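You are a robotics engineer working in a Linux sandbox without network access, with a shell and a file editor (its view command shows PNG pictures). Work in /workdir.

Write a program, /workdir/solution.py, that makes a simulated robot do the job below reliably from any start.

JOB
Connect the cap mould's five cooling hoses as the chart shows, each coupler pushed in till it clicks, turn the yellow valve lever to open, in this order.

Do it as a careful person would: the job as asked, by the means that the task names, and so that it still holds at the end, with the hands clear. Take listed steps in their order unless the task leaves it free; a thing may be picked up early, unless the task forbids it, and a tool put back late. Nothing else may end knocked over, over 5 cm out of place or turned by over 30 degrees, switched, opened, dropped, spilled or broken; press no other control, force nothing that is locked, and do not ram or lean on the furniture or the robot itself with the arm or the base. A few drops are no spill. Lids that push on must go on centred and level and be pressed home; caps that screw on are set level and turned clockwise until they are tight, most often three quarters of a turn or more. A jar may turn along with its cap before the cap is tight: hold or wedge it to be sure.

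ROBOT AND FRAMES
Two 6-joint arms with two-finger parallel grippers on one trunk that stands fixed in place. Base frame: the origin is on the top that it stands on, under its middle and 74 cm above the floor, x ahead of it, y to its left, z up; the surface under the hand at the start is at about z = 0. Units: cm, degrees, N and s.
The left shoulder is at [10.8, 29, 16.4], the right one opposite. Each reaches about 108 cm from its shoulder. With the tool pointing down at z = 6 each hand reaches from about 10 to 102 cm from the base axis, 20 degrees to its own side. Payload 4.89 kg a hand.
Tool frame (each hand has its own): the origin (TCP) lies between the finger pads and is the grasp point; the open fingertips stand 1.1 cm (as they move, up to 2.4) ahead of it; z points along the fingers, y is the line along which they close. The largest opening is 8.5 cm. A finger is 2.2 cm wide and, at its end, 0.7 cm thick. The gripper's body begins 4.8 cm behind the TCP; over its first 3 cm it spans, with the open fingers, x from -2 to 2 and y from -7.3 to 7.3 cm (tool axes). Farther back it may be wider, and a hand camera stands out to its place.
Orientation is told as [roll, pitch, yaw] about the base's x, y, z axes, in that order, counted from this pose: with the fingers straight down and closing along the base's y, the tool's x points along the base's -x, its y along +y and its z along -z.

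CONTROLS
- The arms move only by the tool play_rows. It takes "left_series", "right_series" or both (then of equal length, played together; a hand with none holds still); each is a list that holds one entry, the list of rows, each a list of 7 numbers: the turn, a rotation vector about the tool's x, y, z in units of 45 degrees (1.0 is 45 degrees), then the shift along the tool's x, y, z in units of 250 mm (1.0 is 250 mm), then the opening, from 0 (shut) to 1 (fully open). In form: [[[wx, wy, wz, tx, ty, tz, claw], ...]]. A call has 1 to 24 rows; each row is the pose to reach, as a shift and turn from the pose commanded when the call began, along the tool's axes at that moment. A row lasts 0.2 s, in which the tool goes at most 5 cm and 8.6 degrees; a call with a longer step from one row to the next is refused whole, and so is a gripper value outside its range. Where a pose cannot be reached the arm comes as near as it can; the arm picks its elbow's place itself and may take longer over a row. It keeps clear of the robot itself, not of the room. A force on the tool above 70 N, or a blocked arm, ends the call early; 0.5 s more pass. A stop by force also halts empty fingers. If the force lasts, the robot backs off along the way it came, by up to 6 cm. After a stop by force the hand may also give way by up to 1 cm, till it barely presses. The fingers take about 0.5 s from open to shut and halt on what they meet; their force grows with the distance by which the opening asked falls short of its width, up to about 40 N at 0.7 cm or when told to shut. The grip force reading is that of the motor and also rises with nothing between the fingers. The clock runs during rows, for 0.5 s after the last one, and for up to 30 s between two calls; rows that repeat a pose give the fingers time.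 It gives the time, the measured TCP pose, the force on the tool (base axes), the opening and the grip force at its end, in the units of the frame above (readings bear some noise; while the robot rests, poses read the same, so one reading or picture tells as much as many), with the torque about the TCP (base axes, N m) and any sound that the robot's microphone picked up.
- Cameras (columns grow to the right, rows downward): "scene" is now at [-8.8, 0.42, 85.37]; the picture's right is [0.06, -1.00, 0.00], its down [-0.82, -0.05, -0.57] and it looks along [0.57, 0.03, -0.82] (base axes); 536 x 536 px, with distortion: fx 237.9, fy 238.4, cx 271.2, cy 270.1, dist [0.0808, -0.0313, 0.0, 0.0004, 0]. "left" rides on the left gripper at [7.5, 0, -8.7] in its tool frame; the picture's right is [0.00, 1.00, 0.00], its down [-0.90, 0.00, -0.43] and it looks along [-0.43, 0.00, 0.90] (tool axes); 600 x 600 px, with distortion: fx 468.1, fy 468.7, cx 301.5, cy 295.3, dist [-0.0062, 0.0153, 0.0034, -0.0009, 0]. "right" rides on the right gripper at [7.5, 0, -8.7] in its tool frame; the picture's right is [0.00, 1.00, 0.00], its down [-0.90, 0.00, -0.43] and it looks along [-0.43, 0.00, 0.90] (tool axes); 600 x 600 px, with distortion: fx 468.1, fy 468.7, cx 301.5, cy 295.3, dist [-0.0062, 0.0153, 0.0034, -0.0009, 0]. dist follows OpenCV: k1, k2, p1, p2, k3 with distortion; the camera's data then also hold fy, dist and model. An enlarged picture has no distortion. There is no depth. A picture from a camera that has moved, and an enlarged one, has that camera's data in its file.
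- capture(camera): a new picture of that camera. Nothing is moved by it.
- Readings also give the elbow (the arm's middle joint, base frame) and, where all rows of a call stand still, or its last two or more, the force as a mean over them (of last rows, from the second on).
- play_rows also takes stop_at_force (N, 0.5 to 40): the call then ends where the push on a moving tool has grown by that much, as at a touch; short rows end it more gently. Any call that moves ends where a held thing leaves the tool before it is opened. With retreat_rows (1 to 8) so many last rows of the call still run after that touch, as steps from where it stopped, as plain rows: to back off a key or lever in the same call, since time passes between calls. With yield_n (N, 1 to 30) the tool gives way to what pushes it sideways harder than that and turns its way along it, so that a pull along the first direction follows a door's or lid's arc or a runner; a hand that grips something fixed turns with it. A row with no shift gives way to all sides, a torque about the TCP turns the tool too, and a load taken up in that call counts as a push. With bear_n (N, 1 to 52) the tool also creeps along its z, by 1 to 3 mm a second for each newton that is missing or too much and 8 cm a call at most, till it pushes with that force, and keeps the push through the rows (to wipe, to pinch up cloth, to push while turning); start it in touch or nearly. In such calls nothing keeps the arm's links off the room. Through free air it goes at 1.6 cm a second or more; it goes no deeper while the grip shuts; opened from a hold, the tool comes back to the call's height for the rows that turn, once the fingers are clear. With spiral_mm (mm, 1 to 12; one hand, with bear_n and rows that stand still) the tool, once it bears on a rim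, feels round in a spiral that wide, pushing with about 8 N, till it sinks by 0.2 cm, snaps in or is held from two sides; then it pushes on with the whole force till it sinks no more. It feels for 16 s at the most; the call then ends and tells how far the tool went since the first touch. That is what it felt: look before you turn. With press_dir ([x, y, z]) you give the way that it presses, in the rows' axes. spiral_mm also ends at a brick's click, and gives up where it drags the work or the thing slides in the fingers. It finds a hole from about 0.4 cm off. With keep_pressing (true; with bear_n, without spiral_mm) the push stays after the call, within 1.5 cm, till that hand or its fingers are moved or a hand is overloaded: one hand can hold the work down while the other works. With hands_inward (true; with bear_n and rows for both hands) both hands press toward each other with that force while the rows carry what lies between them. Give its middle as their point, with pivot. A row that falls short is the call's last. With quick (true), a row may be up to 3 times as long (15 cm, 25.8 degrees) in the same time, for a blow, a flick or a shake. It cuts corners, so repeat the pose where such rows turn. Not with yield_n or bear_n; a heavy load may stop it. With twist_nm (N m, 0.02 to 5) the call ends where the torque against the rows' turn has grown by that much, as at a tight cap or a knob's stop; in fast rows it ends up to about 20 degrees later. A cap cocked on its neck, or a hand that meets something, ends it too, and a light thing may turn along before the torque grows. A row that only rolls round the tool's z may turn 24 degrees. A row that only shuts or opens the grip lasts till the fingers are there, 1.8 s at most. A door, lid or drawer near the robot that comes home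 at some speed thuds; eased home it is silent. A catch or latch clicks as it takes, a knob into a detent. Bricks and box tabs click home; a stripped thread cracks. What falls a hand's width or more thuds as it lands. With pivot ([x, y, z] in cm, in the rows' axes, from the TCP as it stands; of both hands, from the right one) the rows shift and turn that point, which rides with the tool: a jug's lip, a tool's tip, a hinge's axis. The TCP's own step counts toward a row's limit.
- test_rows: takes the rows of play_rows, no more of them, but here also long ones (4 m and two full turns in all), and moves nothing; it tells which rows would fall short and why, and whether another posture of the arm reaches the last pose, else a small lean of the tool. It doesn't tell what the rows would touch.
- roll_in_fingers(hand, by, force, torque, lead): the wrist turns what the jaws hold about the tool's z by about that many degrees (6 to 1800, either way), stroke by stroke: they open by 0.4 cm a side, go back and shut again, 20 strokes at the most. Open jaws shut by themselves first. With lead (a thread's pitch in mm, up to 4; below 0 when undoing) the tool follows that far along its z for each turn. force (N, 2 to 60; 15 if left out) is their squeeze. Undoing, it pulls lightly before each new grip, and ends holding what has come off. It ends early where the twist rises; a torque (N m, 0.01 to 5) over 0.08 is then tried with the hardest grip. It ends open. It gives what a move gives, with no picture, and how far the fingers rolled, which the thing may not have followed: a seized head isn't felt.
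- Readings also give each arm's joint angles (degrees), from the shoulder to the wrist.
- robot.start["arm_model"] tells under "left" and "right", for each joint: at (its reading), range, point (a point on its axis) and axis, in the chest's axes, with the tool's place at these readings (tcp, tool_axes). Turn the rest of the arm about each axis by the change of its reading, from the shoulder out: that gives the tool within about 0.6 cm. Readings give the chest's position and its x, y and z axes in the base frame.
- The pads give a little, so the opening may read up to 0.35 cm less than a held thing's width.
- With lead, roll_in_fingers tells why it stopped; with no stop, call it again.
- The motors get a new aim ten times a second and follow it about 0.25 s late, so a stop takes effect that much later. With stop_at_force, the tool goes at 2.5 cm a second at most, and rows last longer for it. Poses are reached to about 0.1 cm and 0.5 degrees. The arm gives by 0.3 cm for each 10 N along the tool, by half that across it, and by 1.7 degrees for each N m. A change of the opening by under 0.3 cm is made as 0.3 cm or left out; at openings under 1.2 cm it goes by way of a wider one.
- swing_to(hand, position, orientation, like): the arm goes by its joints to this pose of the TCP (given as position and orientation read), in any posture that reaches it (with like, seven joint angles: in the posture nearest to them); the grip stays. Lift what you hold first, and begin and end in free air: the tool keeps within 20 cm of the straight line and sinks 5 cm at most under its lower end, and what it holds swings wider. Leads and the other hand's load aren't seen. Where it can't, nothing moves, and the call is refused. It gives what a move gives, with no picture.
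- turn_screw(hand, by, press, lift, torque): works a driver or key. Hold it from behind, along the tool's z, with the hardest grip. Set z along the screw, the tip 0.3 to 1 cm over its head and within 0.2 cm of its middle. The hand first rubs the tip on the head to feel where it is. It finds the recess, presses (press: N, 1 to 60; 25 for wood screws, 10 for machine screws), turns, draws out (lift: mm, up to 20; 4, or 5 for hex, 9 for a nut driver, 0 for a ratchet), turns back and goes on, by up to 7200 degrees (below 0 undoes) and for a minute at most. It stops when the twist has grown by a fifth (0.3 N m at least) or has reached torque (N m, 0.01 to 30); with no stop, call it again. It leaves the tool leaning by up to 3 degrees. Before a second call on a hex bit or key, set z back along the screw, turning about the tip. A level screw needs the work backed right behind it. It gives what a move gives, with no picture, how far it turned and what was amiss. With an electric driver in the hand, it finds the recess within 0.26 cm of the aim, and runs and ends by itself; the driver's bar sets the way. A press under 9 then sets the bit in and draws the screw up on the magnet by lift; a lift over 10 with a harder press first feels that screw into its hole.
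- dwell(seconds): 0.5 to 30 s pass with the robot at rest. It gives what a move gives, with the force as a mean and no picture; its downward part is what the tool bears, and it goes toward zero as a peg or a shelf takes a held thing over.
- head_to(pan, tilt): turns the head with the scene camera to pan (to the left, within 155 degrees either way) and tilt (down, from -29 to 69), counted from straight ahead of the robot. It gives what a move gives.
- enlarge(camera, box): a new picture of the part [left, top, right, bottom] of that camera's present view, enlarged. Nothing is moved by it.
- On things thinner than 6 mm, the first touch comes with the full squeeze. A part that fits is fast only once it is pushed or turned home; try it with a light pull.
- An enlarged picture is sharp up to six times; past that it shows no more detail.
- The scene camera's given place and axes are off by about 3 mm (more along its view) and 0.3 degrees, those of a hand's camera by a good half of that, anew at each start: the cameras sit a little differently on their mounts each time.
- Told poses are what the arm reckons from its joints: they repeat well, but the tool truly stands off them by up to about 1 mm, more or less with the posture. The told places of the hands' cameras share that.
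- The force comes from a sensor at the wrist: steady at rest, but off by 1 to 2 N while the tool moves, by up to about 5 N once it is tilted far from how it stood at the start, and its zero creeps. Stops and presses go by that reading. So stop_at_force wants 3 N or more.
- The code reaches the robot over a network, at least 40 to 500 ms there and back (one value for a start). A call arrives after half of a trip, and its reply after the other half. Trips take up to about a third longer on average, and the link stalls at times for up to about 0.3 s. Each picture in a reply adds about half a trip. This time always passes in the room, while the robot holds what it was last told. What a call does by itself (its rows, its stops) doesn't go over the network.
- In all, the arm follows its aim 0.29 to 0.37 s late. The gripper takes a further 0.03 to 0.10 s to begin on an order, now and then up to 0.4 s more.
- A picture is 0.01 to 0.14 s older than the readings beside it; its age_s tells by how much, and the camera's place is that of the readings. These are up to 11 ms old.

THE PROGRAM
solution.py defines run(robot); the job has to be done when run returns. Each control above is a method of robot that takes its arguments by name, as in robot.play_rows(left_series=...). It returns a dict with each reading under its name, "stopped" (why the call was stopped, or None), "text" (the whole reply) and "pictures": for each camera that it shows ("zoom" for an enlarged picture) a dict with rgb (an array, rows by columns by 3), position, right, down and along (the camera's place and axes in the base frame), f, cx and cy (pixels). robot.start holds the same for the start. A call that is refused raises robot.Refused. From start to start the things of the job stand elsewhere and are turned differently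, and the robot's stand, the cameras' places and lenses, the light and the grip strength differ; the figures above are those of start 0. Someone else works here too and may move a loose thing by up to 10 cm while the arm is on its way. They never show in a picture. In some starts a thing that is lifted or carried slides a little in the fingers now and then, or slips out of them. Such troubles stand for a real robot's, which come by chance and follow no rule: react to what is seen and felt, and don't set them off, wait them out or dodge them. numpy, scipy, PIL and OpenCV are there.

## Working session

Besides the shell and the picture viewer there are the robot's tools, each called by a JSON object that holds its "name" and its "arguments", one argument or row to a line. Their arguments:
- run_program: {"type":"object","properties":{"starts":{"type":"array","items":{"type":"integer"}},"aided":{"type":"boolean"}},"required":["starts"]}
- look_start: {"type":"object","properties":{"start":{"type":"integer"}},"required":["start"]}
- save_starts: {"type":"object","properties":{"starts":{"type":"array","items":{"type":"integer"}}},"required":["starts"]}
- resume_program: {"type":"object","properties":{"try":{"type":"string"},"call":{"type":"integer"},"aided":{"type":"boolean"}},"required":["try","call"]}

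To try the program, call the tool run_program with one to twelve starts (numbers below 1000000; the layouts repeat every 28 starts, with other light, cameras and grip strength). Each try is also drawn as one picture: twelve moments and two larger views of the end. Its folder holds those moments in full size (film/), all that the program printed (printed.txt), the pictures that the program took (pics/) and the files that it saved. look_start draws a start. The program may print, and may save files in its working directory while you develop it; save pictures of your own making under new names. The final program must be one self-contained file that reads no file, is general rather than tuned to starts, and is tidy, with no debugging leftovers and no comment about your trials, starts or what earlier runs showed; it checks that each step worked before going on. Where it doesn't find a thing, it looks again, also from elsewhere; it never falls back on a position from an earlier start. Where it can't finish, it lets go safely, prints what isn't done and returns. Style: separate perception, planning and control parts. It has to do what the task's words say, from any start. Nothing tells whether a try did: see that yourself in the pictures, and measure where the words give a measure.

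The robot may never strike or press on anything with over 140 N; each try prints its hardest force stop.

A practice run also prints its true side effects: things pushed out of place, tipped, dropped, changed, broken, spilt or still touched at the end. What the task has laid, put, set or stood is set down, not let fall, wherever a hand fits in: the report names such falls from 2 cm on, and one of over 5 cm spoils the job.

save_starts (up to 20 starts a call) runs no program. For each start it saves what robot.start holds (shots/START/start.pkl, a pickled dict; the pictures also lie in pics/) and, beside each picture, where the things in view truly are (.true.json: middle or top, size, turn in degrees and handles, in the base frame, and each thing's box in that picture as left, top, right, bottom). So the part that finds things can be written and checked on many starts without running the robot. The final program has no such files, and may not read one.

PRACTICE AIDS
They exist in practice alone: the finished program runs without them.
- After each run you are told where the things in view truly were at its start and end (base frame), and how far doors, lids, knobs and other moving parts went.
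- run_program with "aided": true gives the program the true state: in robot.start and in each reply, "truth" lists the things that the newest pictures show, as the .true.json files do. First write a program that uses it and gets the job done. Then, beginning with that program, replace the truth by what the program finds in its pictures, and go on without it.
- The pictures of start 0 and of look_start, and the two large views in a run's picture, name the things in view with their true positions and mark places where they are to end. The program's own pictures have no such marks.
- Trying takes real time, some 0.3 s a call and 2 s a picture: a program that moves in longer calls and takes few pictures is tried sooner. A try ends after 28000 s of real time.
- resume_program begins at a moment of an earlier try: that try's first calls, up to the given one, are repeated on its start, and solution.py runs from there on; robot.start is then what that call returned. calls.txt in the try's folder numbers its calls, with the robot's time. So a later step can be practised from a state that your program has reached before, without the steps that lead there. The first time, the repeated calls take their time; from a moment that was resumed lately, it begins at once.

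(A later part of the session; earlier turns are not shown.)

```bash
cd /workdir && sed -n 222,335p src/c_planning.py
```

```text
    ready = hold.facing(fixture, READY_GAP)
    return [{hold.grip.side: shifted(ready, (WAIT_HEIGHT - SOCKET_HEIGHT) * UP)}, {hold.grip.side: ready}]


def work_out(plan, fixture):
    """Adds the approach to a plan, and all that the hands will do in it; False if it doesn't fit."""
    taking = {hold.grip.side: hold.grip.taking(hold.coupler) for hold in plan.holds}
    first = {side: backed_off(pose, HOVER) for side, pose in taking.items()} or plan.route[0]
    work = ([taking] if taking else []) + plan.route
    if not route_fits(fixture, {**PARK, **first}, work):
        return False
    plan.approach = []
    for side in sorted(first, reverse=True):
        way = transit(fixture, end_of(PARK, plan.approach), side, first[side])
        if way is None:
            return False
        plan.approach += way
    route = plan.approach + work
    for side, hold in [(hold.grip.side, hold) for hold in plan.holds] or [(*first, None)]:
        steps = ready_route(hold, fixture) + [{side: hold.facing(fixture, SEATED_GAP)}] if hold and hold.socket else []
        steps.append({side: backed_off(end_of(PARK, route + steps)[side], HOVER)})
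        if not route_fits(fixture, end_of(PARK, route), steps):
            return False
        way = transit(fixture, end_of(PARK, route + steps), side, PARK[side])
        if way is None:
            return False
        route += steps + way
    plan.rehearsal = route
    return True


# ---- how a hose bends ----------------------------------------------------------------

def arc_chord(arc, turn):
    return arc * np.sinc(turn / 360.0)


def bend_route(holds, fixture, heights):
    """Lifts a hose by both couplers, bends it to a U and brings it over the first socket."""
    first = holds[0]
    left, right = sorted(holds, key=lambda hold: hold.grip.side)
    arc = HOSE_LENGTH - 0.6
    headings = np.array([hold.grip.unwind(hold.coupler.heading) for hold in (left, right)])
    collars = np.array([hold.coupler.at(COLLAR_BACK) for hold in (left, right)])
    across = direction(fixture.yaw + 90)
    goal = (fixture.socket(first.socket, NOSE_TIP + READY_GAP - COLLAR_BACK)
            - SIDES[first.grip.side] * HAND_SPACING / 2 * across)
    chord_heading = heading_of(collars[0] - collars[1])
    slack = min(0.0, length(collars[0] - collars[1]) - arc_chord(arc, 180 - headings[0] + headings[1]))
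    route = []
    for share, height in zip(np.linspace(0, 1, len(heights)), heights):
        now = headings + (fixture.yaw - headings) * share
        chord = (arc_chord(arc, 180 - now[0] + now[1]) + (1 - share) * slack
                 + share * (HAND_SPACING - arc_chord(arc, 180)))
        half = chord / 2 * direction(chord_heading + (fixture.yaw + 90 - chord_heading) * share)
        middle = (collars.mean(axis=0) * (1 - share) + goal * share) * [1, 1, 0] + height * UP
        route.append({hold.grip.side: hold.grip.pose(middle + sign * half - COLLAR_BACK * direction(heading),
                                                     heading, share * first.roll)
                      for hold, heading, sign in zip((left, right), now, (1, -1))})
    return route + [{side: shifted(pose, (WAIT_HEIGHT - heights[-1]) * UP) for side, pose in route[-1].items()}]


def tethered_end(fixture, socket, turn, height):
    """Where the free coupler is when a hose curves away from its socket by a turn."""
    collar = fixture.socket(socket, SHOULDER - COLLAR_BACK) * [1, 1, 0] + height * UP
    back = fixture.yaw + 180
    return collar + arc_chord(HOSE_LENGTH - 0.8, turn) * direction(back + turn / 2) - COLLAR_BACK * direction(back + turn)


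def swing_route(hold, fixture, anchor):
    """Lifts the free coupler of a hose whose other one is seated, and curves it round to its socket."""
    way = np.sign(SOCKETS[anchor] - SOCKETS[hold.socket])
    turn = wrap(hold.coupler.heading - fixture.yaw - 180)
    if abs(hold.grip.unwind(hold.coupler.heading) - (fixture.yaw + turn - 180 * way)) > 1:
        return None
    error = (hold.coupler.centre - tethered_end(fixture, anchor, turn, 0)) * [1, 1, 0]
    goal = fixture.socket(hold.socket, NOSE_TIP + READY_GAP) - tethered_end(fixture, anchor, 180 * way, SOCKET_HEIGHT)
    route = []
    for share in np.linspace(0, 1, 6):
        now = turn + (180 * way - turn) * share
        centre = tethered_end(fixture, anchor, now, WAIT_HEIGHT) + (1 - share) ** 2 * error + share ** 3 * goal
        route.append({hold.grip.side: hold.grip.pose(centre, fixture.yaw + now - 180 * way, share * hold.roll)})
    return route


def unswing_route(hold, fixture, anchor, turn):
    """Takes the free coupler from over its socket back to the bench, where the hose curves by a turn."""
    way = np.sign(SOCKETS[anchor] - SOCKETS[hold.socket])
    steps = [(now, WAIT_HEIGHT) for now in np.linspace(180, turn, 4)] + [(turn, BODY_RADIUS)]
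    return [{hold.grip.side: hold.grip.pose(tethered_end(fixture, anchor, way * now, height),
                                            fixture.yaw + way * (now - 180))} for now, height in steps]


def hang_route(fixture, start, side):
    """Lifts a hose by the held coupler till it hangs free, as straight up as the arm can; or None."""
    for via in detours(side, start[side]):
        route = [{side: shifted(start[side], 5 * UP)}, {side: at_height(via, HANG_HEIGHT + 2)}]
        if route_fits(fixture, start, route):
            return route
    return None


def lay_route(grip, goal):
    """Lays a hanging hose down straight, with the held coupler at goal."""
    heading, route = grip.unwind(goal.heading), []
    for height in (HANG_HEIGHT, 27.0, 20.0, 14.0, 8.0, 3.0, 0.0):
        share = min(1.0, height / HANG_DROP)
        back = (SPAN - HANG_BACK) * share ** 1.6 + 2.5 * share ** 0.5
        route.append({grip.side: grip.pose(goal.at(-back) + height * UP, heading)})
    return route


def loop_of(fixture, link):
    """The hose as it will lie once a link is made."""
```

```bash
cd /workdir && cat src/d_control.py src/z_debug.py
```

```text
# ======================================================================================
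# Control
# ======================================================================================

class Setback(Exception):
    """A step didn't go as planned."""


class Arms:
    """Moves the hands along routes and keeps the latest readings."""
    MAX_ROWS = 24

    def __init__(self, robot):
        self.robot = robot
        self.pose = {side: np.zeros(6) for side in SIDES}
        self.jaws = {side: min(FULL_OPENING, robot.start[side + "_opening"]) for side in SIDES}
        self.clicked = False
        self.note(robot.start)

    def note(self, reply):
        self.reply = reply
        self.clicked |= any(line.startswith("heard") and ("snap" in line or "click" in line)
                            for line in reply["text"].splitlines())
        for side in SIDES:
            turn = Rotation.from_euler("xyz", reply[side + "_orientation"], degrees=True)
            yaw, roll, pitch = turn.as_euler("ZXY", degrees=True)
            before = self.pose[side][3]
            self.pose[side] = np.array([*reply[side + "_position"], before + wrap(yaw - before), -pitch, roll])

    def opening(self, side):
        return self.reply[side + "_opening"]

    def series(self, base, poses, sides):
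        rows = {}
        for side in sides:
            track, axes = np.array([pose[side] for pose in poses]), rotation(base[side])
            turns = Rotation.from_matrix(axes.T @ rotation(track)).as_rotvec(degrees=True) / 45
            shifts = (track[:, :3] - base[side][:3]) @ axes / 25
            rows[side + "_series"] = [np.c_[turns, shifts, np.full(len(track), self.jaws[side] / FULL_OPENING)].tolist()]
        return rows

    def play(self, base, poses, sides, **options):
        try:
            self.note(self.robot.play_rows(**self.series(base, poses, sides), **options))
        except self.robot.Refused as refusal:
            raise Setback(f"a move was refused: {refusal}") from refusal

    def follow(self, route, step=4.5, touch=None):
        """Follows a route. With touch, a push of that force ends it, and the result is True."""
        sides = {side for waypoint in route for side in waypoint}
        base = dict(self.pose)
        poses = spread(base, route + route[-1:], step, 7.0)
        for first in range(0, len(poses), self.MAX_ROWS):
            part = poses[first:first + self.MAX_ROWS]
            self.play(base, part, sides, **({"stop_at_force": touch} if touch else {}))
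            base, stopped = part[-1], self.reply["stopped"]
            if stopped and touch and "as was asked" in stopped:
                return True
            if stopped:
                raise Setback(stopped)
            for side in sides:
                error = self.pose[side] - base[side]
                if length(error[:3]) > 1.0 or length(error[3:]) > 5:
                    raise Setback(f"the {side} hand fell short")
        return False

    def set_jaws(self, sides, opening):
        self.jaws.update(dict.fromkeys(sides, opening))
        self.play(self.pose, [self.pose], sides)

    def feel_for_bore(self, side, axis):
        """Presses along an axis and feels round in a spiral till the nose sinks in."""
        press = (axis @ rotation(self.pose[side])).tolist()
        self.play(self.pose, [self.pose] * 3, [side], bear_n=30, spiral_mm=6, press_dir=press)

    def can_follow(self, route):
        """Asks the robot whether its arms reach the route's waypoints."""
        poses = spread(self.pose, route, 100.0, 100.0)[:self.MAX_ROWS]
        sides = {side for waypoint in route for side in waypoint}
        try:
            return "fall short" not in self.robot.test_rows(**self.series(self.pose, poses, sides))["text"]
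        except self.robot.Refused:
            return True


class Eyes:
    """Takes pictures and hands them to perception."""
    HEAD_POSES = ((0, 62), (12, 55), (-12, 68))

    def __init__(self, robot):
        self.robot = robot
        self.shift = np.zeros(3)
        self.overview = None
        self.head_poses = itertools.cycle(self.HEAD_POSES)

    def turn_head(self):
        pan, tilt = next(self.head_poses)
        self.robot.head_to(pan=pan, tilt=tilt)
        self.overview = View(self.robot.capture(camera="scene")["pictures"]["scene"], self.shift)

    def zoom(self, points):
        box = self.overview.box_round(points)
        return View(self.robot.enlarge(camera="scene", box=box)["pictures"]["zoom"], self.shift)

    def hand(self, side):
        return View(self.robot.capture(camera=side)["pictures"][side])

    def persist(self, look, what):
        """Looks, from other head poses too, till something is found."""
        for _ in range(2 * len(self.HEAD_POSES)):
            found = look()
            if found is not None:
                return found
            self.turn_head()
        raise Setback(f"{what} wasn't found")

    def fixture(self):
        rough = locate_manifolds(self.overview)
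        if rough is None:
            return None
        view = self.zoom(rough.world(grid([-4, 8], [-35, 35], [0, 10])))
        return fit_sockets([(view, SOCKETS)], rough, 2.1)

    def chart(self, fixture):
        return read_chart(self.zoom(fixture.world(grid([15], [-23, 23], [13, 39]))), fixture)

    def lever(self, fixture):
        return lever_angle(self.zoom(fixture.world(grid([-9, 9], [18, 38], [LEVER_TOP]))), fixture)

    def bench(self, fixture):
        halves = ((-3, fixture.y + BENCH_HALF_WIDTH - 3), (fixture.y - BENCH_HALF_WIDTH + 3, 3))
        return BenchMap([self.zoom(grid([-4, fixture.x + 10], half, [0])) for half in halves], fixture)


class Job:
    MAX_ROUNDS = 45
    TOUCH = 9.0

    def __init__(self, robot):
        self.arms, self.eyes = Arms(robot), Eyes(robot)
        self.fixture = self.links = self.planner = None
        self.history = History()
        self.seated = {}
        self.held = {}
        self.grip_fits = {}
        self.trail = []
        self.valve_open = False

    # ---- the job as a whole ----------------------------------------------------------

    def run(self):
        try:
            self.get_bearings()
            self.connect_hoses()
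            self.open_valve()
        except Setback as setback:
            print("Giving up:", setback)
            self.let_go_and_park()
        self.report()

    def report(self):
        missing = [name for name in SOCKETS if name not in self.seated]
        if missing:
            print("Not done: no coupler is seated in", ", ".join(missing))
        print("The valve is open." if self.valve_open else "Not done: the valve isn't open.")

    def get_bearings(self):
        """Finds the fixture, reads the chart and trues the head's camera by those of the hands."""
        self.arms.jaws = dict.fromkeys(SIDES, JAW_GAP)
        self.arms.follow([{side: at_height(pose, PARK[side][2]) for side, pose in self.arms.pose.items()}, PARK])
        self.eyes.turn_head()
        seen = self.eyes.persist(self.eyes.fixture, "the mould")
        self.links = self.eyes.persist(lambda: self.eyes.chart(seen), "the chart")
        print("Chart:", ", ".join(f"{colour} {left}-{right}" for colour, left, right in self.links))
        self.fixture = seen
        self.arms.follow([{side: inspection_pose(seen, side, 18.6 * sign) for side, sign in SIDES.items()}])
        close = fit_sockets([(self.eyes.hand("left"), "AB12"), (self.eyes.hand("right"), "56CD")], seen, 1.5)
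        self.arms.follow([PARK])
        if close is not None:
            self.fixture = Fixture(close.x, close.y, seen.yaw)
            self.eyes.shift = np.array([close.x - seen.x, close.y - seen.y, 0.0])

    def connect_hoses(self):
        idle = 0
        for _ in range(self.MAX_ROUNDS):
            hoses = self.survey()
            if len(self.seated) == len(SOCKETS):
                return
            self.planner = Planner(self.fixture, self.links, hoses, self.history)
            plan = next((plan for plan in itertools.islice(self.planner.proposals(), 40)
                         if self.arms.can_follow(plan.rehearsal)), None)
            if plan is None:
                idle += 1
                if idle > len(Eyes.HEAD_POSES):
                    raise Setback("no way is left to take up the remaining hoses")
                self.eyes.turn_head()
                continue
            idle = 0
            self.history.plans.append(plan)
            print(f"{plan.kind} {plan.hose.colour}", *(hold.socket for hold in plan.holds if hold.socket))
            try:
                self.carry_out(plan)
            except Setback as setback:
                print("  setback:", setback)
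                self.recover(plan)
        raise Setback("too many rounds")

    def survey(self):
        bench = self.eyes.bench(self.fixture)
        return find_hoses(bench, list(self.seated.values()))

    # ---- actions ---------------------------------------------------------------------

    def carry_out(self, plan):
        if plan.kind == "rake":
            return self.rake(plan)
        self.arms.follow(plan.approach)
        self.take(plan.holds)
        if plan.kind == "lay":
            return self.lay(plan.holds[0].grip.side, plan.route)
        self.carry(plan.route)
        for hold in plan.holds:
            self.plug(hold)
            self.release([hold.grip.side])
        self.history.plans.clear()

    def take(self, holds):
        """Looks at the couplers from above, and grips them."""
        poses = {}
        for hold in holds:
            side, due = hold.grip.side, hold.coupler
            seen, fit = fit_lying_coupler(self.eyes.hand(side), due.centre, due.heading, 1.25, 20)
            if fit < 0.55 or length(seen.centre - due.centre) > 1.3 or seen.colour != due.colour:
                raise Setback(f"the {side} hand doesn't find its coupler where it lay")
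            poses[side] = hold.grip.pose(seen.centre, hold.grip.unwind(due.heading) + wrap(seen.heading - due.heading))
        self.arms.follow([{side: backed_off(pose, 4.5) for side, pose in poses.items()}])
        self.lower(poses, 0.35)
        self.arms.set_jaws(poses, 0.0)
        for hold in holds:
            if abs(self.arms.opening(hold.grip.side) - 2 * BODY_RADIUS + 0.05) > 0.25:
                raise Setback(f"the {hold.grip.side} hand didn't get its coupler")
        self.held = {hold.grip.side: hold for hold in holds}
        self.trail = [poses]
        self.grip_fits = {hold.grip.side: self.fit_grip(hold, self.eyes.hand(hold.grip.side), np.zeros(4))[0]
                          for hold in holds if hold.socket}

    def lower(self, poses, tolerance):
        """Goes down to poses by touch; it is a setback to meet something early."""
        if self.arms.follow([poses], step=0.5, touch=self.TOUCH):
            if any(self.arms.pose[side][2] - pose[2] > tolerance for side, pose in poses.items()):
                raise Setback("the fingers came down on something")

    def fit_grip(self, hold, view, start):
        return fit_held_coupler(view, *hold.grip.carried(self.arms.pose[hold.grip.side]), start)

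    def carry(self, route, step=3.5):
        self.trail += route
        self.arms.follow(route, step)
        for side in self.held:
            if self.arms.opening(side) < 2 * BODY_RADIUS - 0.4:
                raise Setback(f"the coupler slipped from the {side} hand")

    def lay(self, side, route):
        """Carries the held coupler along a route that ends on the bench, and lets go there."""
        self.carry(route[:-1], step=3.0)
        self.arms.follow(route[-1:], step=0.5, touch=self.TOUCH)
        self.release([side])

    def release(self, sides):
        self.arms.set_jaws(sides, JAW_GAP)
        for side in sides:
            self.held.pop(side, None)
        self.arms.follow([{side: backed_off(self.arms.pose[side], HOVER) for side in sides}], step=3.0)
        for side in sorted(sides):
            self.park(side)

    def park(self, side):
        pose = self.arms.pose[side]
        way = transit(self.fixture, self.arms.pose, side, PARK[side])
        self.arms.follow(way or [{side: at_height(shifted(pose, [4, 0, 0]), max(pose[2], TRAVEL_HEIGHT))},
                                 {side: PARK[side]}])

    def plug(self, hold):
        """Lines the held coupler up with its socket by sight, and pushes it in till it clicks."""
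        side, inward = hold.grip.side, direction(self.fixture.yaw)
        self.carry(ready_route(hold, self.fixture), step=2.5)
        view = self.eyes.hand(side)
        socket = find_socket(view, self.fixture, hold.socket)
        if socket is None:
            raise Setback(f"socket {hold.socket} isn't in sight")
        shift, fit = self.fit_grip(hold, view, self.grip_fits[side])
        centre, axis, upward = hold.grip.carried(self.arms.pose[side])
        nose = centre + (NOSE_TIP + self.grip_fits[side][0]) * axis + shift[1] * np.cross(upward, axis)
        mouth = shifted(self.arms.pose[side], socket - nose)

        def depth():
            return (self.arms.pose[side] - mouth)[:3] @ inward

        def push(force):
            goal = shifted(self.arms.pose[side], (1.2 - SEATED_GAP - depth()) * inward)
            self.arms.follow([{side: goal}], step=0.15, touch=force)

        self.arms.follow([{side: shifted(mouth, -0.6 * inward)}], step=1.0)
        self.arms.clicked = False
        push(14)
        if not self.arms.clicked and depth() < 0.6:
            self.arms.feel_for_bore(side, inward)
        for force in (30, 40):
            if not self.arms.clicked and depth() > 0.6:
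                push(force)
        if not self.arms.clicked:
            raise Setback(f"no click at socket {hold.socket}")
        self.seated[hold.socket] = seated_coupler(self.fixture, hold.socket, hold.coupler.colour)

    def rake(self, plan):
        (side,) = plan.route[0]
        self.arms.jaws[side] = 0.0
        self.arms.follow(plan.approach)
        self.lower(plan.route[1], 0.35)
        self.arms.follow(plan.route[2:], step=0.5, touch=15)
        self.arms.follow([{side: backed_off(self.arms.pose[side], HOVER)}])
        self.arms.jaws[side] = JAW_GAP
        self.park(side)

    def open_valve(self):
        for _ in range(4):
            angle = self.eyes.persist(lambda: self.eyes.lever(self.fixture), "the lever")
            self.valve_open = angle > 86
            if self.valve_open:
                return
            start = lever_pose(self.fixture, angle)
            self.arms.jaws["left"] = 4.2
            self.arms.follow([{"left": at_height(start, TRAVEL_HEIGHT + 4)}, {"left": shifted(start, 4.5 * UP)}])
            self.lower({"left": start}, 0.8)
            self.arms.set_jaws(["left"], 2.35)
            arc = [{"left": lever_pose(self.fixture, turn)} for turn in np.linspace(angle, 95, 20)[1:]]
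            self.arms.follow(arc, step=0.5, touch=30)
            self.arms.set_jaws(["left"], 4.2)
            self.arms.follow([{"left": at_height(self.arms.pose["left"], TRAVEL_HEIGHT + 4)}, {"left": PARK["left"]}])
        raise Setback("the lever doesn't turn all the way")

    # ---- after a setback -------------------------------------------------------------

    def recover(self, plan):
        """Sets down what is still held, where it can be taken up again, and parks."""
        for _ in range(3):
            try:
                return self.set_down(plan)
            except Setback as setback:
                print("  setback while setting down:", setback)
        self.let_go_and_park()

    def set_down(self, plan):
        arms = self.arms
        self.held = {side: hold for side, hold in self.held.items() if arms.opening(side) > 0.5}
        for side, hold in self.held.items():
            centre, axis, _ = hold.grip.carried(arms.pose[side])
            gap = -self.fixture.local(centre + NOSE_TIP * axis)[0]
            if hold.socket and gap < 1.0 and abs(centre[2] - SOCKET_HEIGHT) < 1.5:
                arms.follow([{side: shifted(arms.pose[side], (gap - READY_GAP) * axis)}], step=0.4, touch=25)
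        empty = [side for side in SIDES if side not in self.held and length(arms.pose[side] - PARK[side]) > 3]
        if empty:
            self.release(empty)
        if len(self.held) == 1:
            ((side, hold),) = self.held.items()
            partner = hold.socket and next(n for n in self.planner.link_at(hold.socket)[1:] if n != hold.socket)
            anchor = partner if partner in self.seated else None
            route = next(self.planner.set_down_routes(plan.hose, hold, arms.pose, anchor), None)
            if route:
                return self.lay(side, route)
        if self.held:
            self.retrace()

    def retrace(self):
        """Takes what is held back the way it came, and lets go of it on the bench."""
        track = [{side: poses[side] for side in self.held}
                 for poses in itertools.accumulate(self.trail, lambda before, now: {**before, **now})]
        nearest = int(np.argmin([sum(length(poses[side] - self.arms.pose[side]) for side in poses) for poses in track]))
        self.arms.follow(track[max(nearest, 1):0:-1] + [{s: shifted(p, 3 * UP) for s, p in track[0].items()}], step=3.0)
        self.arms.follow(track[:1], step=0.5, touch=self.TOUCH)
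        self.release(list(self.held))

    def let_go_and_park(self):
        """The last resort: lowers what is held till it touches, opens and draws back."""
        if self.fixture is None:
            return
        for side in SIDES:
            try:
                if side in self.held:
                    low = at_height(self.arms.pose[side], BODY_RADIUS + 2.0)
                    self.arms.follow([{side: low}], step=0.5, touch=self.TOUCH)
                if length(self.arms.pose[side] - PARK[side]) > 3:
                    self.release([side])
            except Setback as setback:
                print(f"The {side} hand couldn't draw back:", setback)


def run(robot):
    Job(robot).run()


# ------------------------------------------------------------------ development only
import time as _time
np.set_printoptions(precision=2, suppress=True)
_LOG = open("log.txt", "w")
def _log(*a):
    print(*a, file=_LOG, flush=True)
def _wrap(owner, name, show):
    old = getattr(owner, name) if not isinstance(owner, dict) else owner[name]
    def new(*a, **k):
        out = old(*a, **k)
        show(out, *a, **k)
        return out
    if isinstance(owner, dict): owner[name] = new
    else: setattr(owner, name, new)
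def _play(out, self, base, poses, sides, **o):
    r = self.reply
    extra = [l for l in r["text"].splitlines() if not l.startswith(("left_", "right_", "time_s", "chest", "head "))]
    _log("t%.1f n%d" % (r["time_s"], len(poses)), o or "", *["%s %s F%s T%s op%.2f" % (s[0], self.pose[s], np.array(r[s + "_force"]), np.array(r[s + "_torque"]), r[s + "_opening"]) for s in sorted(sides)], [e[:230] for e in extra] or "")
_wrap(Arms, "play", _play)
_wrap(Arms, "can_follow", lambda out, *a: _log("can_follow", out))
_wrap(globals(), "fit_sockets", lambda out, *a: _log("fit_sockets", out))
_wrap(globals(), "find_socket", lambda out, v, f, n: _log("find_socket", n, None if out is None else out - f.socket(n)))
_wrap(globals(), "fit_held_coupler", lambda out, *a: _log("held", out[0], "%.2f" % out[1]))
_wrap(globals(), "lever_angle", lambda out, *a: _log("lever", out))
_wrap(globals(), "fit_lying_coupler", lambda out, v, c, h, reach, swing: swing < 90 and _log("hover", out[0].centre - c, "%.1f" % wrap(out[0].heading - h), out[0].colour, "%.2f" % out[1]))
_wrap(globals(), "find_hoses", lambda out, b, seated: _log("SURVEY", b.fixture, *["\n   %s %s below %s" % (h.colour, [e.socket or "(%.1f,%.1f,%.0f)" % (e.centre[0], e.centre[1], e.heading) for e in h.ends], [o.colour for o in h.below]) for h in out]))
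_old_carry_out = Job.carry_out
def _carry_out(self, plan):
    _log("PLAN", plan.kind, plan.hose.colour, [(h.grip, h.socket, h.roll) for h in plan.holds], plan.route[-1])
    return _old_carry_out(self, plan)
Job.carry_out = _carry_out
```

View /workdir/runs/012_start17/film.png

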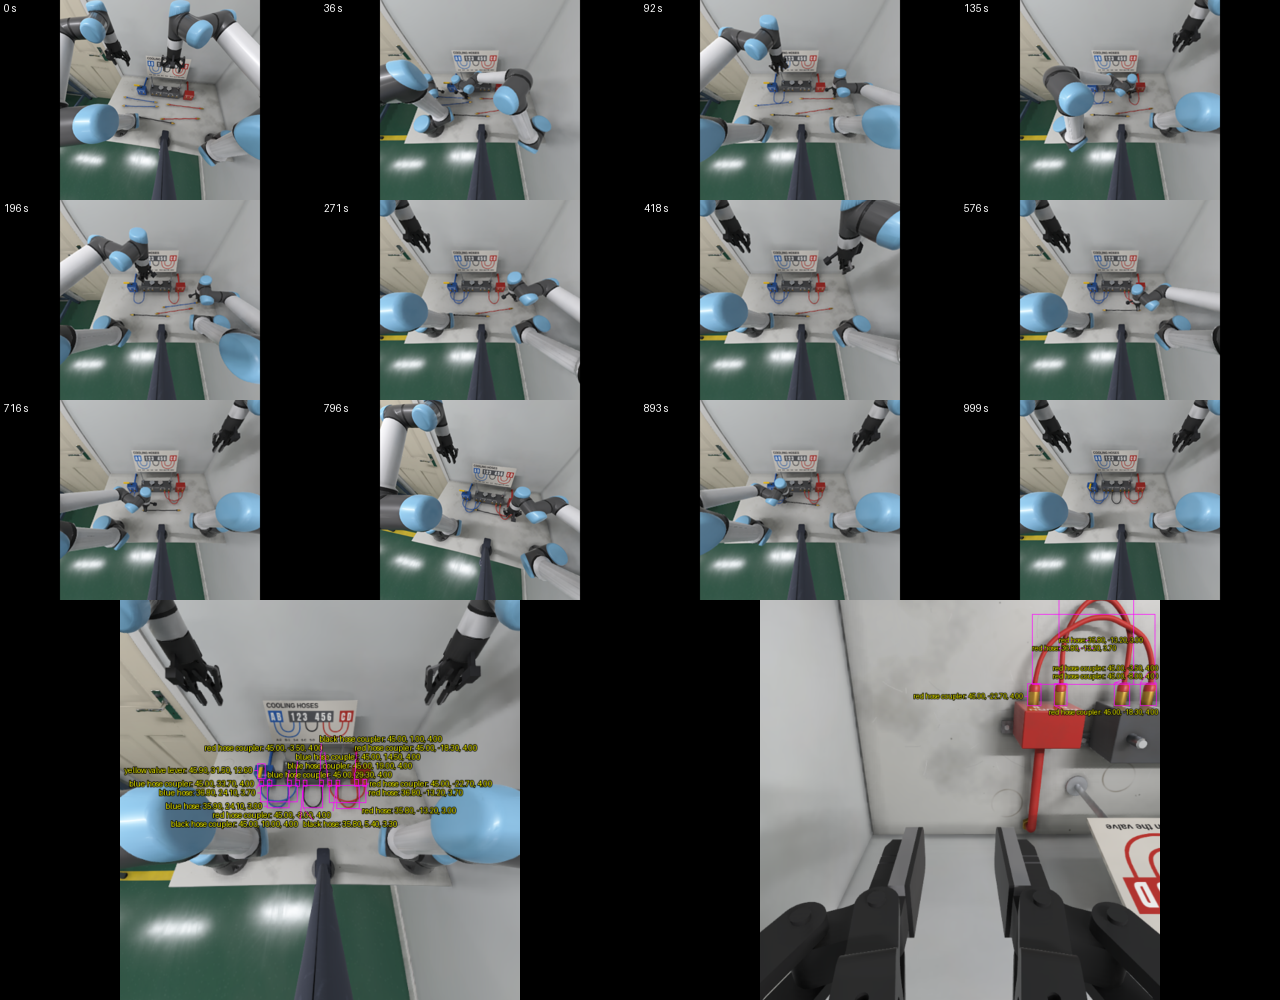

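```bash
cd /workdir && grep -n "PLAN\|SURVEY\|fit_sockets" runs/012_start17/log.txt | cut -c1-260 | head -40; grep -n "blocked" runs/012_start17/log.txt | cut -c1-200 | head -30; head -c 1500 runs/012_start17/calls.txt
```

```text
2:fit_sockets Fixture(x=np.float64(46.432804675573486), y=np.float64(5.161759483987937), yaw=np.float64(0.21839221068423467))
4:fit_sockets Fixture(x=np.float64(46.01849569044486), y=np.float64(5.45425547079243), yaw=np.float64(-0.056657295694755055))
6:SURVEY Fixture(x=np.float64(46.01849569044486), y=np.float64(5.45425547079243), yaw=np.float64(0.21839221068423467)) 
13:PLAN connect blue [(Grip(side='left', tilt=10.0, backward=False), 'B', 0.0), (Grip(side='right', tilt=10.0, backward=False), '1', -0.0)] {'left': array([40.07, 29.18, 10.23,  0.22, 10.  ,  0.  ]), 'right': array([40.15,  9.93, 10.23,  0.22, 10.  ,  0.  ])}
42:SURVEY Fixture(x=np.float64(46.01849569044486), y=np.float64(5.45425547079243), yaw=np.float64(0.21839221068423467)) 
49:PLAN connect red [(Grip(side='right', tilt=10.0, backward=False), 'C', -0.0), (Grip(side='left', tilt=10.0, backward=False), '6', 0.0)] {'left': array([40.18,  0.93, 10.23,  0.22, 10.  ,  0.  ]), 'right': array([ 40.25, -18.32,  10.23,   0.22,  10.  ,   0. 
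78:SURVEY Fixture(x=np.float64(46.01849569044486), y=np.float64(5.45425547079243), yaw=np.float64(0.21839221068423467)) 
85:PLAN lay blue [(Grip(side='left', tilt=10.0, backward=False), None, 0.0)] {'left': array([ 31.86, -36.01,   2.63, -82.5 ,  10.  ,   0.  ])}
97:SURVEY Fixture(x=np.float64(46.01849569044486), y=np.float64(5.45425547079243), yaw=np.float64(0.21839221068423467)) 
104:PLAN connect blue [(Grip(side='left', tilt=10.0, backward=False), 'A', 0.0), (Grip(side='right', tilt=10.0, backward=False), '2', -0.0)] {'left': array([40.06, 33.68, 10.23,  0.22, 10.  ,  0.  ]), 'right': array([40.13, 14.43, 10.23,  0.22, 10.  ,  0.  ])}
133:SURVEY Fixture(x=np.float64(46.01849569044486), y=np.float64(5.45425547079243), yaw=np.float64(0.21839221068423467)) 
140:PLAN lay red [(Grip(side='right', tilt=22.0, backward=False), None, 0.0)] {'right': array([ 24.75, -18.22,   2.71, -90.  ,  22.  ,   0.  ])}
150:SURVEY Fixture(x=np.float64(46.01849569044486), y=np.float64(5.45425547079243), yaw=np.float64(0.21839221068423467)) 
157:PLAN lay red [(Grip(side='right', tilt=22.0, backward=False), None, 0.0)] {'right': array([ 24.75, -18.22,   2.71, -90.  ,  22.  ,   0.  ])}
167:SURVEY Fixture(x=np.float64(46.01849569044486), y=np.float64(5.45425547079243), yaw=np.float64(0.21839221068423467)) 
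174:PLAN lay black [(Grip(side='right', tilt=10.0, backward=False), None, 0.0)] {'right': array([  13.07,  -10.59,    2.63, -105.  ,   10.  ,    0.  ])}
184:SURVEY Fixture(x=np.float64(46.01849569044486), y=np.float64(5.45425547079243), yaw=np.float64(0.21839221068423467)) 
191:PLAN lay black [(Grip(side='right', tilt=10.0, backward=False), None, 0.0)] {'right': array([  13.07,  -10.59,    2.63, -105.  ,   10.  ,    0.  ])}
201:SURVEY Fixture(x=np.float64(46.01849569044486), y=np.float64(5.45425547079243), yaw=np.float64(0.21839221068423467)) 
208:PLAN rake red [] {'right': array([ 34.  , -25.61,   2.83,   8.18, -15.  ,   0.  ])}
218:SURVEY Fixture(x=np.float64(46.01849569044486), y=np.float64(5.45425547079243), yaw=np.float64(0.21839221068423467)) 
225:PLAN rake red [] {'right': array([ 33.5 , -22.17,   2.83,  10.37, -15.  ,   0.  ])}
235:SURVEY Fixture(x=np.float64(46.01849569044486), y=np.float64(5.45425547079243), yaw=np.float64(0.21839221068423467)) 
242:PLAN rake red [] {'right': array([ 33.49, -22.16,   2.83,  10.35, -15.  ,   0.  ])}
252:SURVEY Fixture(x=np.float64(46.01849569044486), y=np.float64(5.45425547079243), yaw=np.float64(0.21839221068423467)) 
259:PLAN rake red [] {'right': array([ 33.99, -25.6 ,   2.83,   8.21, -15.  ,   0.  ])}
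269:SURVEY Fixture(x=np.float64(46.01849569044486), y=np.float64(5.45425547079243), yaw=np.float64(0.21839221068423467)) 
278:PLAN rake red [] {'right': array([30.26, -5.07,  2.62, 13.31,  0.  ,  0.  ])}
288:SURVEY Fixture(x=np.float64(46.01849569044486), y=np.float64(5.45425547079243), yaw=np.float64(0.21839221068423467)) 
297:PLAN rake red [] {'right': array([30.27, -5.06,  2.62, 13.31,  0.  ,  0.  ])}
306:SURVEY Fixture(x=np.float64(46.01849569044486), y=np.float64(5.45425547079243), yaw=np.float64(0.21839221068423467)) 
313:PLAN rake red [] {'right': array([ 33.33, -20.68,   2.83,   9.01, -15.  ,   0.  ])}
319:SURVEY Fixture(x=np.float64(46.01849569044486), y=np.float64(5.45425547079243), yaw=np.float64(0.21839221068423467)) 
326:PLAN lay red [(Grip(side='right', tilt=10.0, backward=False), None, 0.0)] {'right': array([ 24.75, -18.64,   2.63, -90.  ,  10.  ,   0.  ])}
338:SURVEY Fixture(x=np.float64(46.01849569044486), y=np.float64(5.45425547079243), yaw=np.float64(0.21839221068423467)) 
345:PLAN connect red [(Grip(side='right', tilt=10.0, backward=False), 'D', -0.0), (Grip(side='left', tilt=10.0, backward=False), '5', 0.0)] {'left': array([40.2 , -3.57, 10.23,  0.22, 10.  ,  0.  ]), 'right': array([ 40.27, -22.82,  10.23,   0.22,  10.  ,   0.
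374:SURVEY Fixture(x=np.float64(46.01849569044486), y=np.float64(5.45425547079243), yaw=np.float64(0.21839221068423467)) 
381:PLAN lay black [(Grip(side='right', tilt=10.0, backward=False), None, 0.0)] {'right': array([ 23.5 , -16.14,   2.63, -90.  ,  10.  ,   0.  ])}
402:SURVEY Fixture(x=np.float64(46.01849569044486), y=np.float64(5.45425547079243), yaw=np.float64(0.21839221068423467)) 
409:PLAN connect black [(Grip(side='left', tilt=10.0, backward=False), '3', 0.0), (Grip(side='right', tilt=10.0, backward=False), '4', -0.0)] {'left': array([40.15,  9.93, 10.23,  0.22, 10.  ,  0.  ]), 'right': array([40.22, -9.32, 10.23,  0.22, 10.  ,  0.  ])
141:t260.4 n15  r [ 26.98 -27.35  18.42 -71.    19.4   -0.28] F[-0.6  1.1  0.8] T[-0.1  -0.08  0.06] op2.96 ["right joints allow a turn about the tool's z of: [80.0, -270.0]", 'the right forearm leant
143:t263.0 n4  r [ 27.05 -27.31  18.91 -71.4   19.5   -0.28] F[-0.4  1.1  0.2] T[-0.14 -0.06  0.05] op2.96 ["right joints allow a turn about the tool's z of: [80.0, -270.0]", 'the right forearm leant 
145:t265.7 n4  r [ 27.07 -27.32  19.31 -71.7   19.5   -0.57] F[-0.3  1.2  0.2] T[-0.16 -0.05  0.05] op2.96 ["right joints allow a turn about the tool's z of: [80.0, -270.0]", 'the right forearm leant 
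147:t268.5 n4  r [ 27.11 -27.3   19.83 -72.13  19.6   -0.66] F[-0.4  1.1 -0.1] T[-0.15 -0.06  0.05] op2.96 ["right joints allow a turn about the tool's z of: [80.0, -270.0]", 'the right forearm leant 
149:t271.3 n4  r [ 27.16 -27.28  20.2  -72.54  19.7   -0.66] F[0.5 0.8 0.3] T[-0.09  0.07  0.  ] op2.96 ["right joints allow a turn about the tool's z of: [80.0, -270.0]", 'the right forearm leant on 
158:t275.4 n5  r [ 27.14 -27.3   19.96 -73.2   19.9   -0.56] F[-0.1  0.3  0.6] T[-0.03  0.    0.04] op2.96 ["right joints allow a turn about the tool's z of: [70.0, -270.0]", 'the right forearm leant 
160:t278.1 n4  r [ 27.19 -27.24  20.49 -73.64  19.9   -0.66] F[-0.2  1.   0.2] T[-0.13 -0.02  0.04] op2.96 ["right joints allow a turn about the tool's z of: [70.0, -270.0]", 'the right forearm leant 
162:t280.7 n4  r [ 27.25 -27.23  21.01 -73.94  20.    -0.66] F[-0.4  0.9  0. ] T[-0.12 -0.06  0.06] op2.96 ["right joints allow a turn about the tool's z of: [70.0, -270.0]", 'the right forearm leant 
164:t283.5 n4  r [ 27.33 -27.23  21.47 -74.44  20.1   -0.66] F[0.  0.5 0.7] T[-0.04  0.01  0.03] op2.96 ["right joints allow a turn about the tool's z of: [70.0, -270.0]", 'the right forearm leant on 
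166:t286.2 n4  r [ 27.41 -27.2   22.02 -74.94  20.3   -0.66] F[-0.7  1.7  0.5] T[-0.19 -0.09  0.06] op2.96 ["right joints allow a turn about the tool's z of: [70.0, -270.0]", 'the right forearm leant 
175:t291.1 n11  r [ 27.48 -27.03  22.16 -75.47  20.1   -0.47] F[ 0.1  0.8 -0.3] T[-0.12  0.03  0.03] op2.96 ["right joints allow a turn about the tool's z of: [70.0, -270.0]", 'the right forearm leant
177:t293.9 n4  r [ 27.51 -26.98  22.72 -75.91  20.2   -0.56] F[-0.2  1.1 -0.4] T[-0.16 -0.03  0.03] op2.96 ["right joints allow a turn about the tool's z of: [70.0, -270.0]", 'the right forearm leant 
179:t296.6 n4  r [ 27.59 -26.94  23.32 -76.21  20.3   -0.56] F[-0.4  1.  -0.2] T[-0.14 -0.06  0.05] op2.96 ["right joints allow a turn about the tool's z of: [70.0, -270.0]", 'the right forearm leant 
181:t299.1 n4  r [ 27.67 -26.92  23.71 -76.47  20.3   -0.47] F[0.4 1.1 0.7] T[-0.12  0.06  0.  ] op2.96 ["right joints allow a turn about the tool's z of: [70.0, -270.0]", 'the right forearm leant on 
183:t301.9 n4  r [ 27.77 -26.86  24.26 -76.8   20.4   -0.28] F[-0.1  0.8  0.3] T[-0.09 -0.02  0.05] op2.96 ["right joints allow a turn about the tool's z of: [70.0, -270.0]", 'the right forearm leant 
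192:t306.7 n11  r [ 27.83 -26.83  24.39 -77.23  20.4   -0.09] F[-0.2  1.  -0.1] T[-0.14 -0.03  0.04] op2.96 ["right joints allow a turn about the tool's z of: [70.0, -270.0]", 'the right forearm leant
194:t309.3 n4  r [ 27.88 -26.76  24.95 -77.63  20.4   -0.09] F[-0.4  1.2  0.1] T[-0.15 -0.06  0.04] op2.96 ["right joints allow a turn about the tool's z of: [70.0, -270.0]", 'the right forearm leant 
196:t312.2 n4  r [ 27.97 -26.72  25.65 -78.    20.5    0.  ] F[-0.2  1.1  0.7] T[-0.11 -0.02  0.02] op2.96 ["right joints allow a turn about the tool's z of: [70.0, -270.0]", 'the right forearm leant 
198:t314.9 n4  r [ 28.06 -26.69  26.27 -78.33  20.5    0.19] F[-0.7  1.   0. ] T[-0.13 -0.1   0.06] op2.96 ["right joints allow a turn about the tool's z of: [70.0, -270.0]", 'the right forearm leant 
200:t317.6 n4  r [ 28.16 -26.62  26.86 -78.66  20.6    0.37] F[-0.2  1.3  0.3] T[-0.15 -0.02  0.03] op2.96 ["right joints allow a turn about the tool's z of: [70.0, -270.0]", 'the right forearm leant 
209:t323.2 n19  r [ 28.17 -26.65  26.68 -77.47  20.2    0.09] F[-0.3  1.6  0.3] T[-0.2  -0.03  0.03] op0.00 ["right joints allow a turn about the tool's z of: [70.0, -270.0]", 'the right forearm leant
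211:t326.1 n4  r [ 28.25 -26.58  27.49 -77.9   20.3    0.28] F[-0.6  1.1  0.4] T[-0.13 -0.07  0.05] op2.99 ["right joints allow a turn about the tool's z of: [70.0, -270.0]", 'the right forearm leant 
213:t328.7 n4  r [ 28.36 -26.53  28.11 -78.29  20.4    0.56] F[-0.8  1.1  0.2] T[-0.15 -0.1   0.06] op2.99 ["right joints allow a turn about the tool's z of: [70.0, -270.0]", 'the right forearm leant 
215:t331.5 n4  r [ 28.43 -26.48  28.71 -78.72  20.4    0.75] F[-0.2  0.9  1. ] T[-0.07 -0.01  0.04] op2.99 ["right joints allow a turn about the tool's z of: [70.0, -270.0]", 'the right forearm leant 
217:t334.1 n4  r [ 28.49 -26.42  29.41 -79.09  20.4    0.84] F[-0.7  0.9  0.6] T[-0.09 -0.09  0.05] op2.99 ["right joints allow a turn about the tool's z of: [70.0, -270.0]", 'the right forearm leant 
226:t339.7 n19  r [ 28.5  -26.37  29.19 -77.59  20.     0.56] F[-0.2  0.8  0. ] T[-0.11 -0.02  0.04] op0.00 ["right joints allow a turn about the tool's z of: [70.0, -270.0]", 'the right forearm leant
228:t342.7 n4  r [ 28.54 -26.26  29.92 -78.13  20.     0.75] F[-0.5  1.3  0. ] T[-0.18 -0.05  0.03] op2.99 ["right joints allow a turn about the tool's z of: [70.0, -270.0]", 'the right forearm leant 
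230:t345.3 n4  r [ 28.58 -26.21  30.51 -78.46  20.     0.94] F[-0.3  1.1  0. ] T[-0.15 -0.03  0.02] op2.99 ["right joints allow a turn about the tool's z of: [70.0, -270.0]", 'the right forearm leant 
232:t348.0 n4  r [ 28.64 -26.15  31.15 -78.79  20.     1.13] F[-0.3  0.7 -0.1] T[-0.11 -0.03  0.04] op2.99 ["right joints allow a turn about the tool's z of: [70.0, -270.0]", 'the right forearm leant 
234:t350.7 n4  r [ 28.7  -26.09  31.8  -79.02  20.11   1.31] F[-0.5  0.9 -0.1] T[-0.13 -0.05  0.04] op2.99 ["right joints allow a turn about the tool's z of: [70.0, -280.0]", 'the right forearm leant 
1 3.4 s play_rows
2 4.9 s head_to
3 5.5 s capture
4 6.3 s enlarge
5 7.1 s enlarge
6 10.5 s play_rows
7 11.1 s capture
8 11.9 s capture
9 15.3 s play_rows
10 15.9 s enlarge
11 16.6 s enlarge
12 18.6 s test_rows
13 24.6 s play_rows
14 27.8 s play_rows
15 28.3 s capture
16 29.1 s capture
17 30.9 s play_rows
18 34.2 s play_rows
19 35.9 s play_rows
20 36.3 s capture
21 37.1 s capture
22 42.8 s play_rows
23 44.7 s play_rows
24 45.1 s capture
25 47.2 s play_rows
26 51.9 s play_rows
27 54.8 s play_rows
28 56.7 s play_rows
29 58.7 s play_rows
30 61.9 s play_rows
31 64.4 s play_rows
32 64.8 s capture
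33 66.6 s play_rows
34 71.8 s play_rows
35 74.3 s play_rows
36 76.2 s play_rows
37 78.2 s play_rows
38 82.9 s play_rows
39 83.4 s enlarge
40 84.0 s enlarge
41 86.0 s test_rows
42 91.8 s play_rows
43 95.4 s play_rows
44 95.9 s capture
45 96.6 s capture
46 98.5 s play_rows
47 101.8 s play_rows
48 103.2 s play_rows
49 103.7 s capture
50 104.6 s capture
51 110.4 s play_rows
52 112.3 s play_rows
53 112.8 s capture
54 114.8 s play_rows
55 119.4 s play_rows
56 122.5 s play_rows
57 124.8 s play_rows
58 126.7 s play_rows
59 130.0 s play_rows
60 132.5 s play_rows
61 133.0 s capture
62 135.0 s play_rows
63 139.8 s play_rows
64 142.7 s play_rows
65 144.7 s play_rows
66 146.7 s play_rows
67 151.2 s play_rows
68 151.7 s enlarge
69 152.5 s enlarge
70 154.3 s test_rows
71 158.8 s play_rows
72 159.3 s capture
73 161.2 s play_rows
74 164.2 s play_rows
75 165.8 s play_rows
76 171.7 s play_rows
77 175.8 s pla
```

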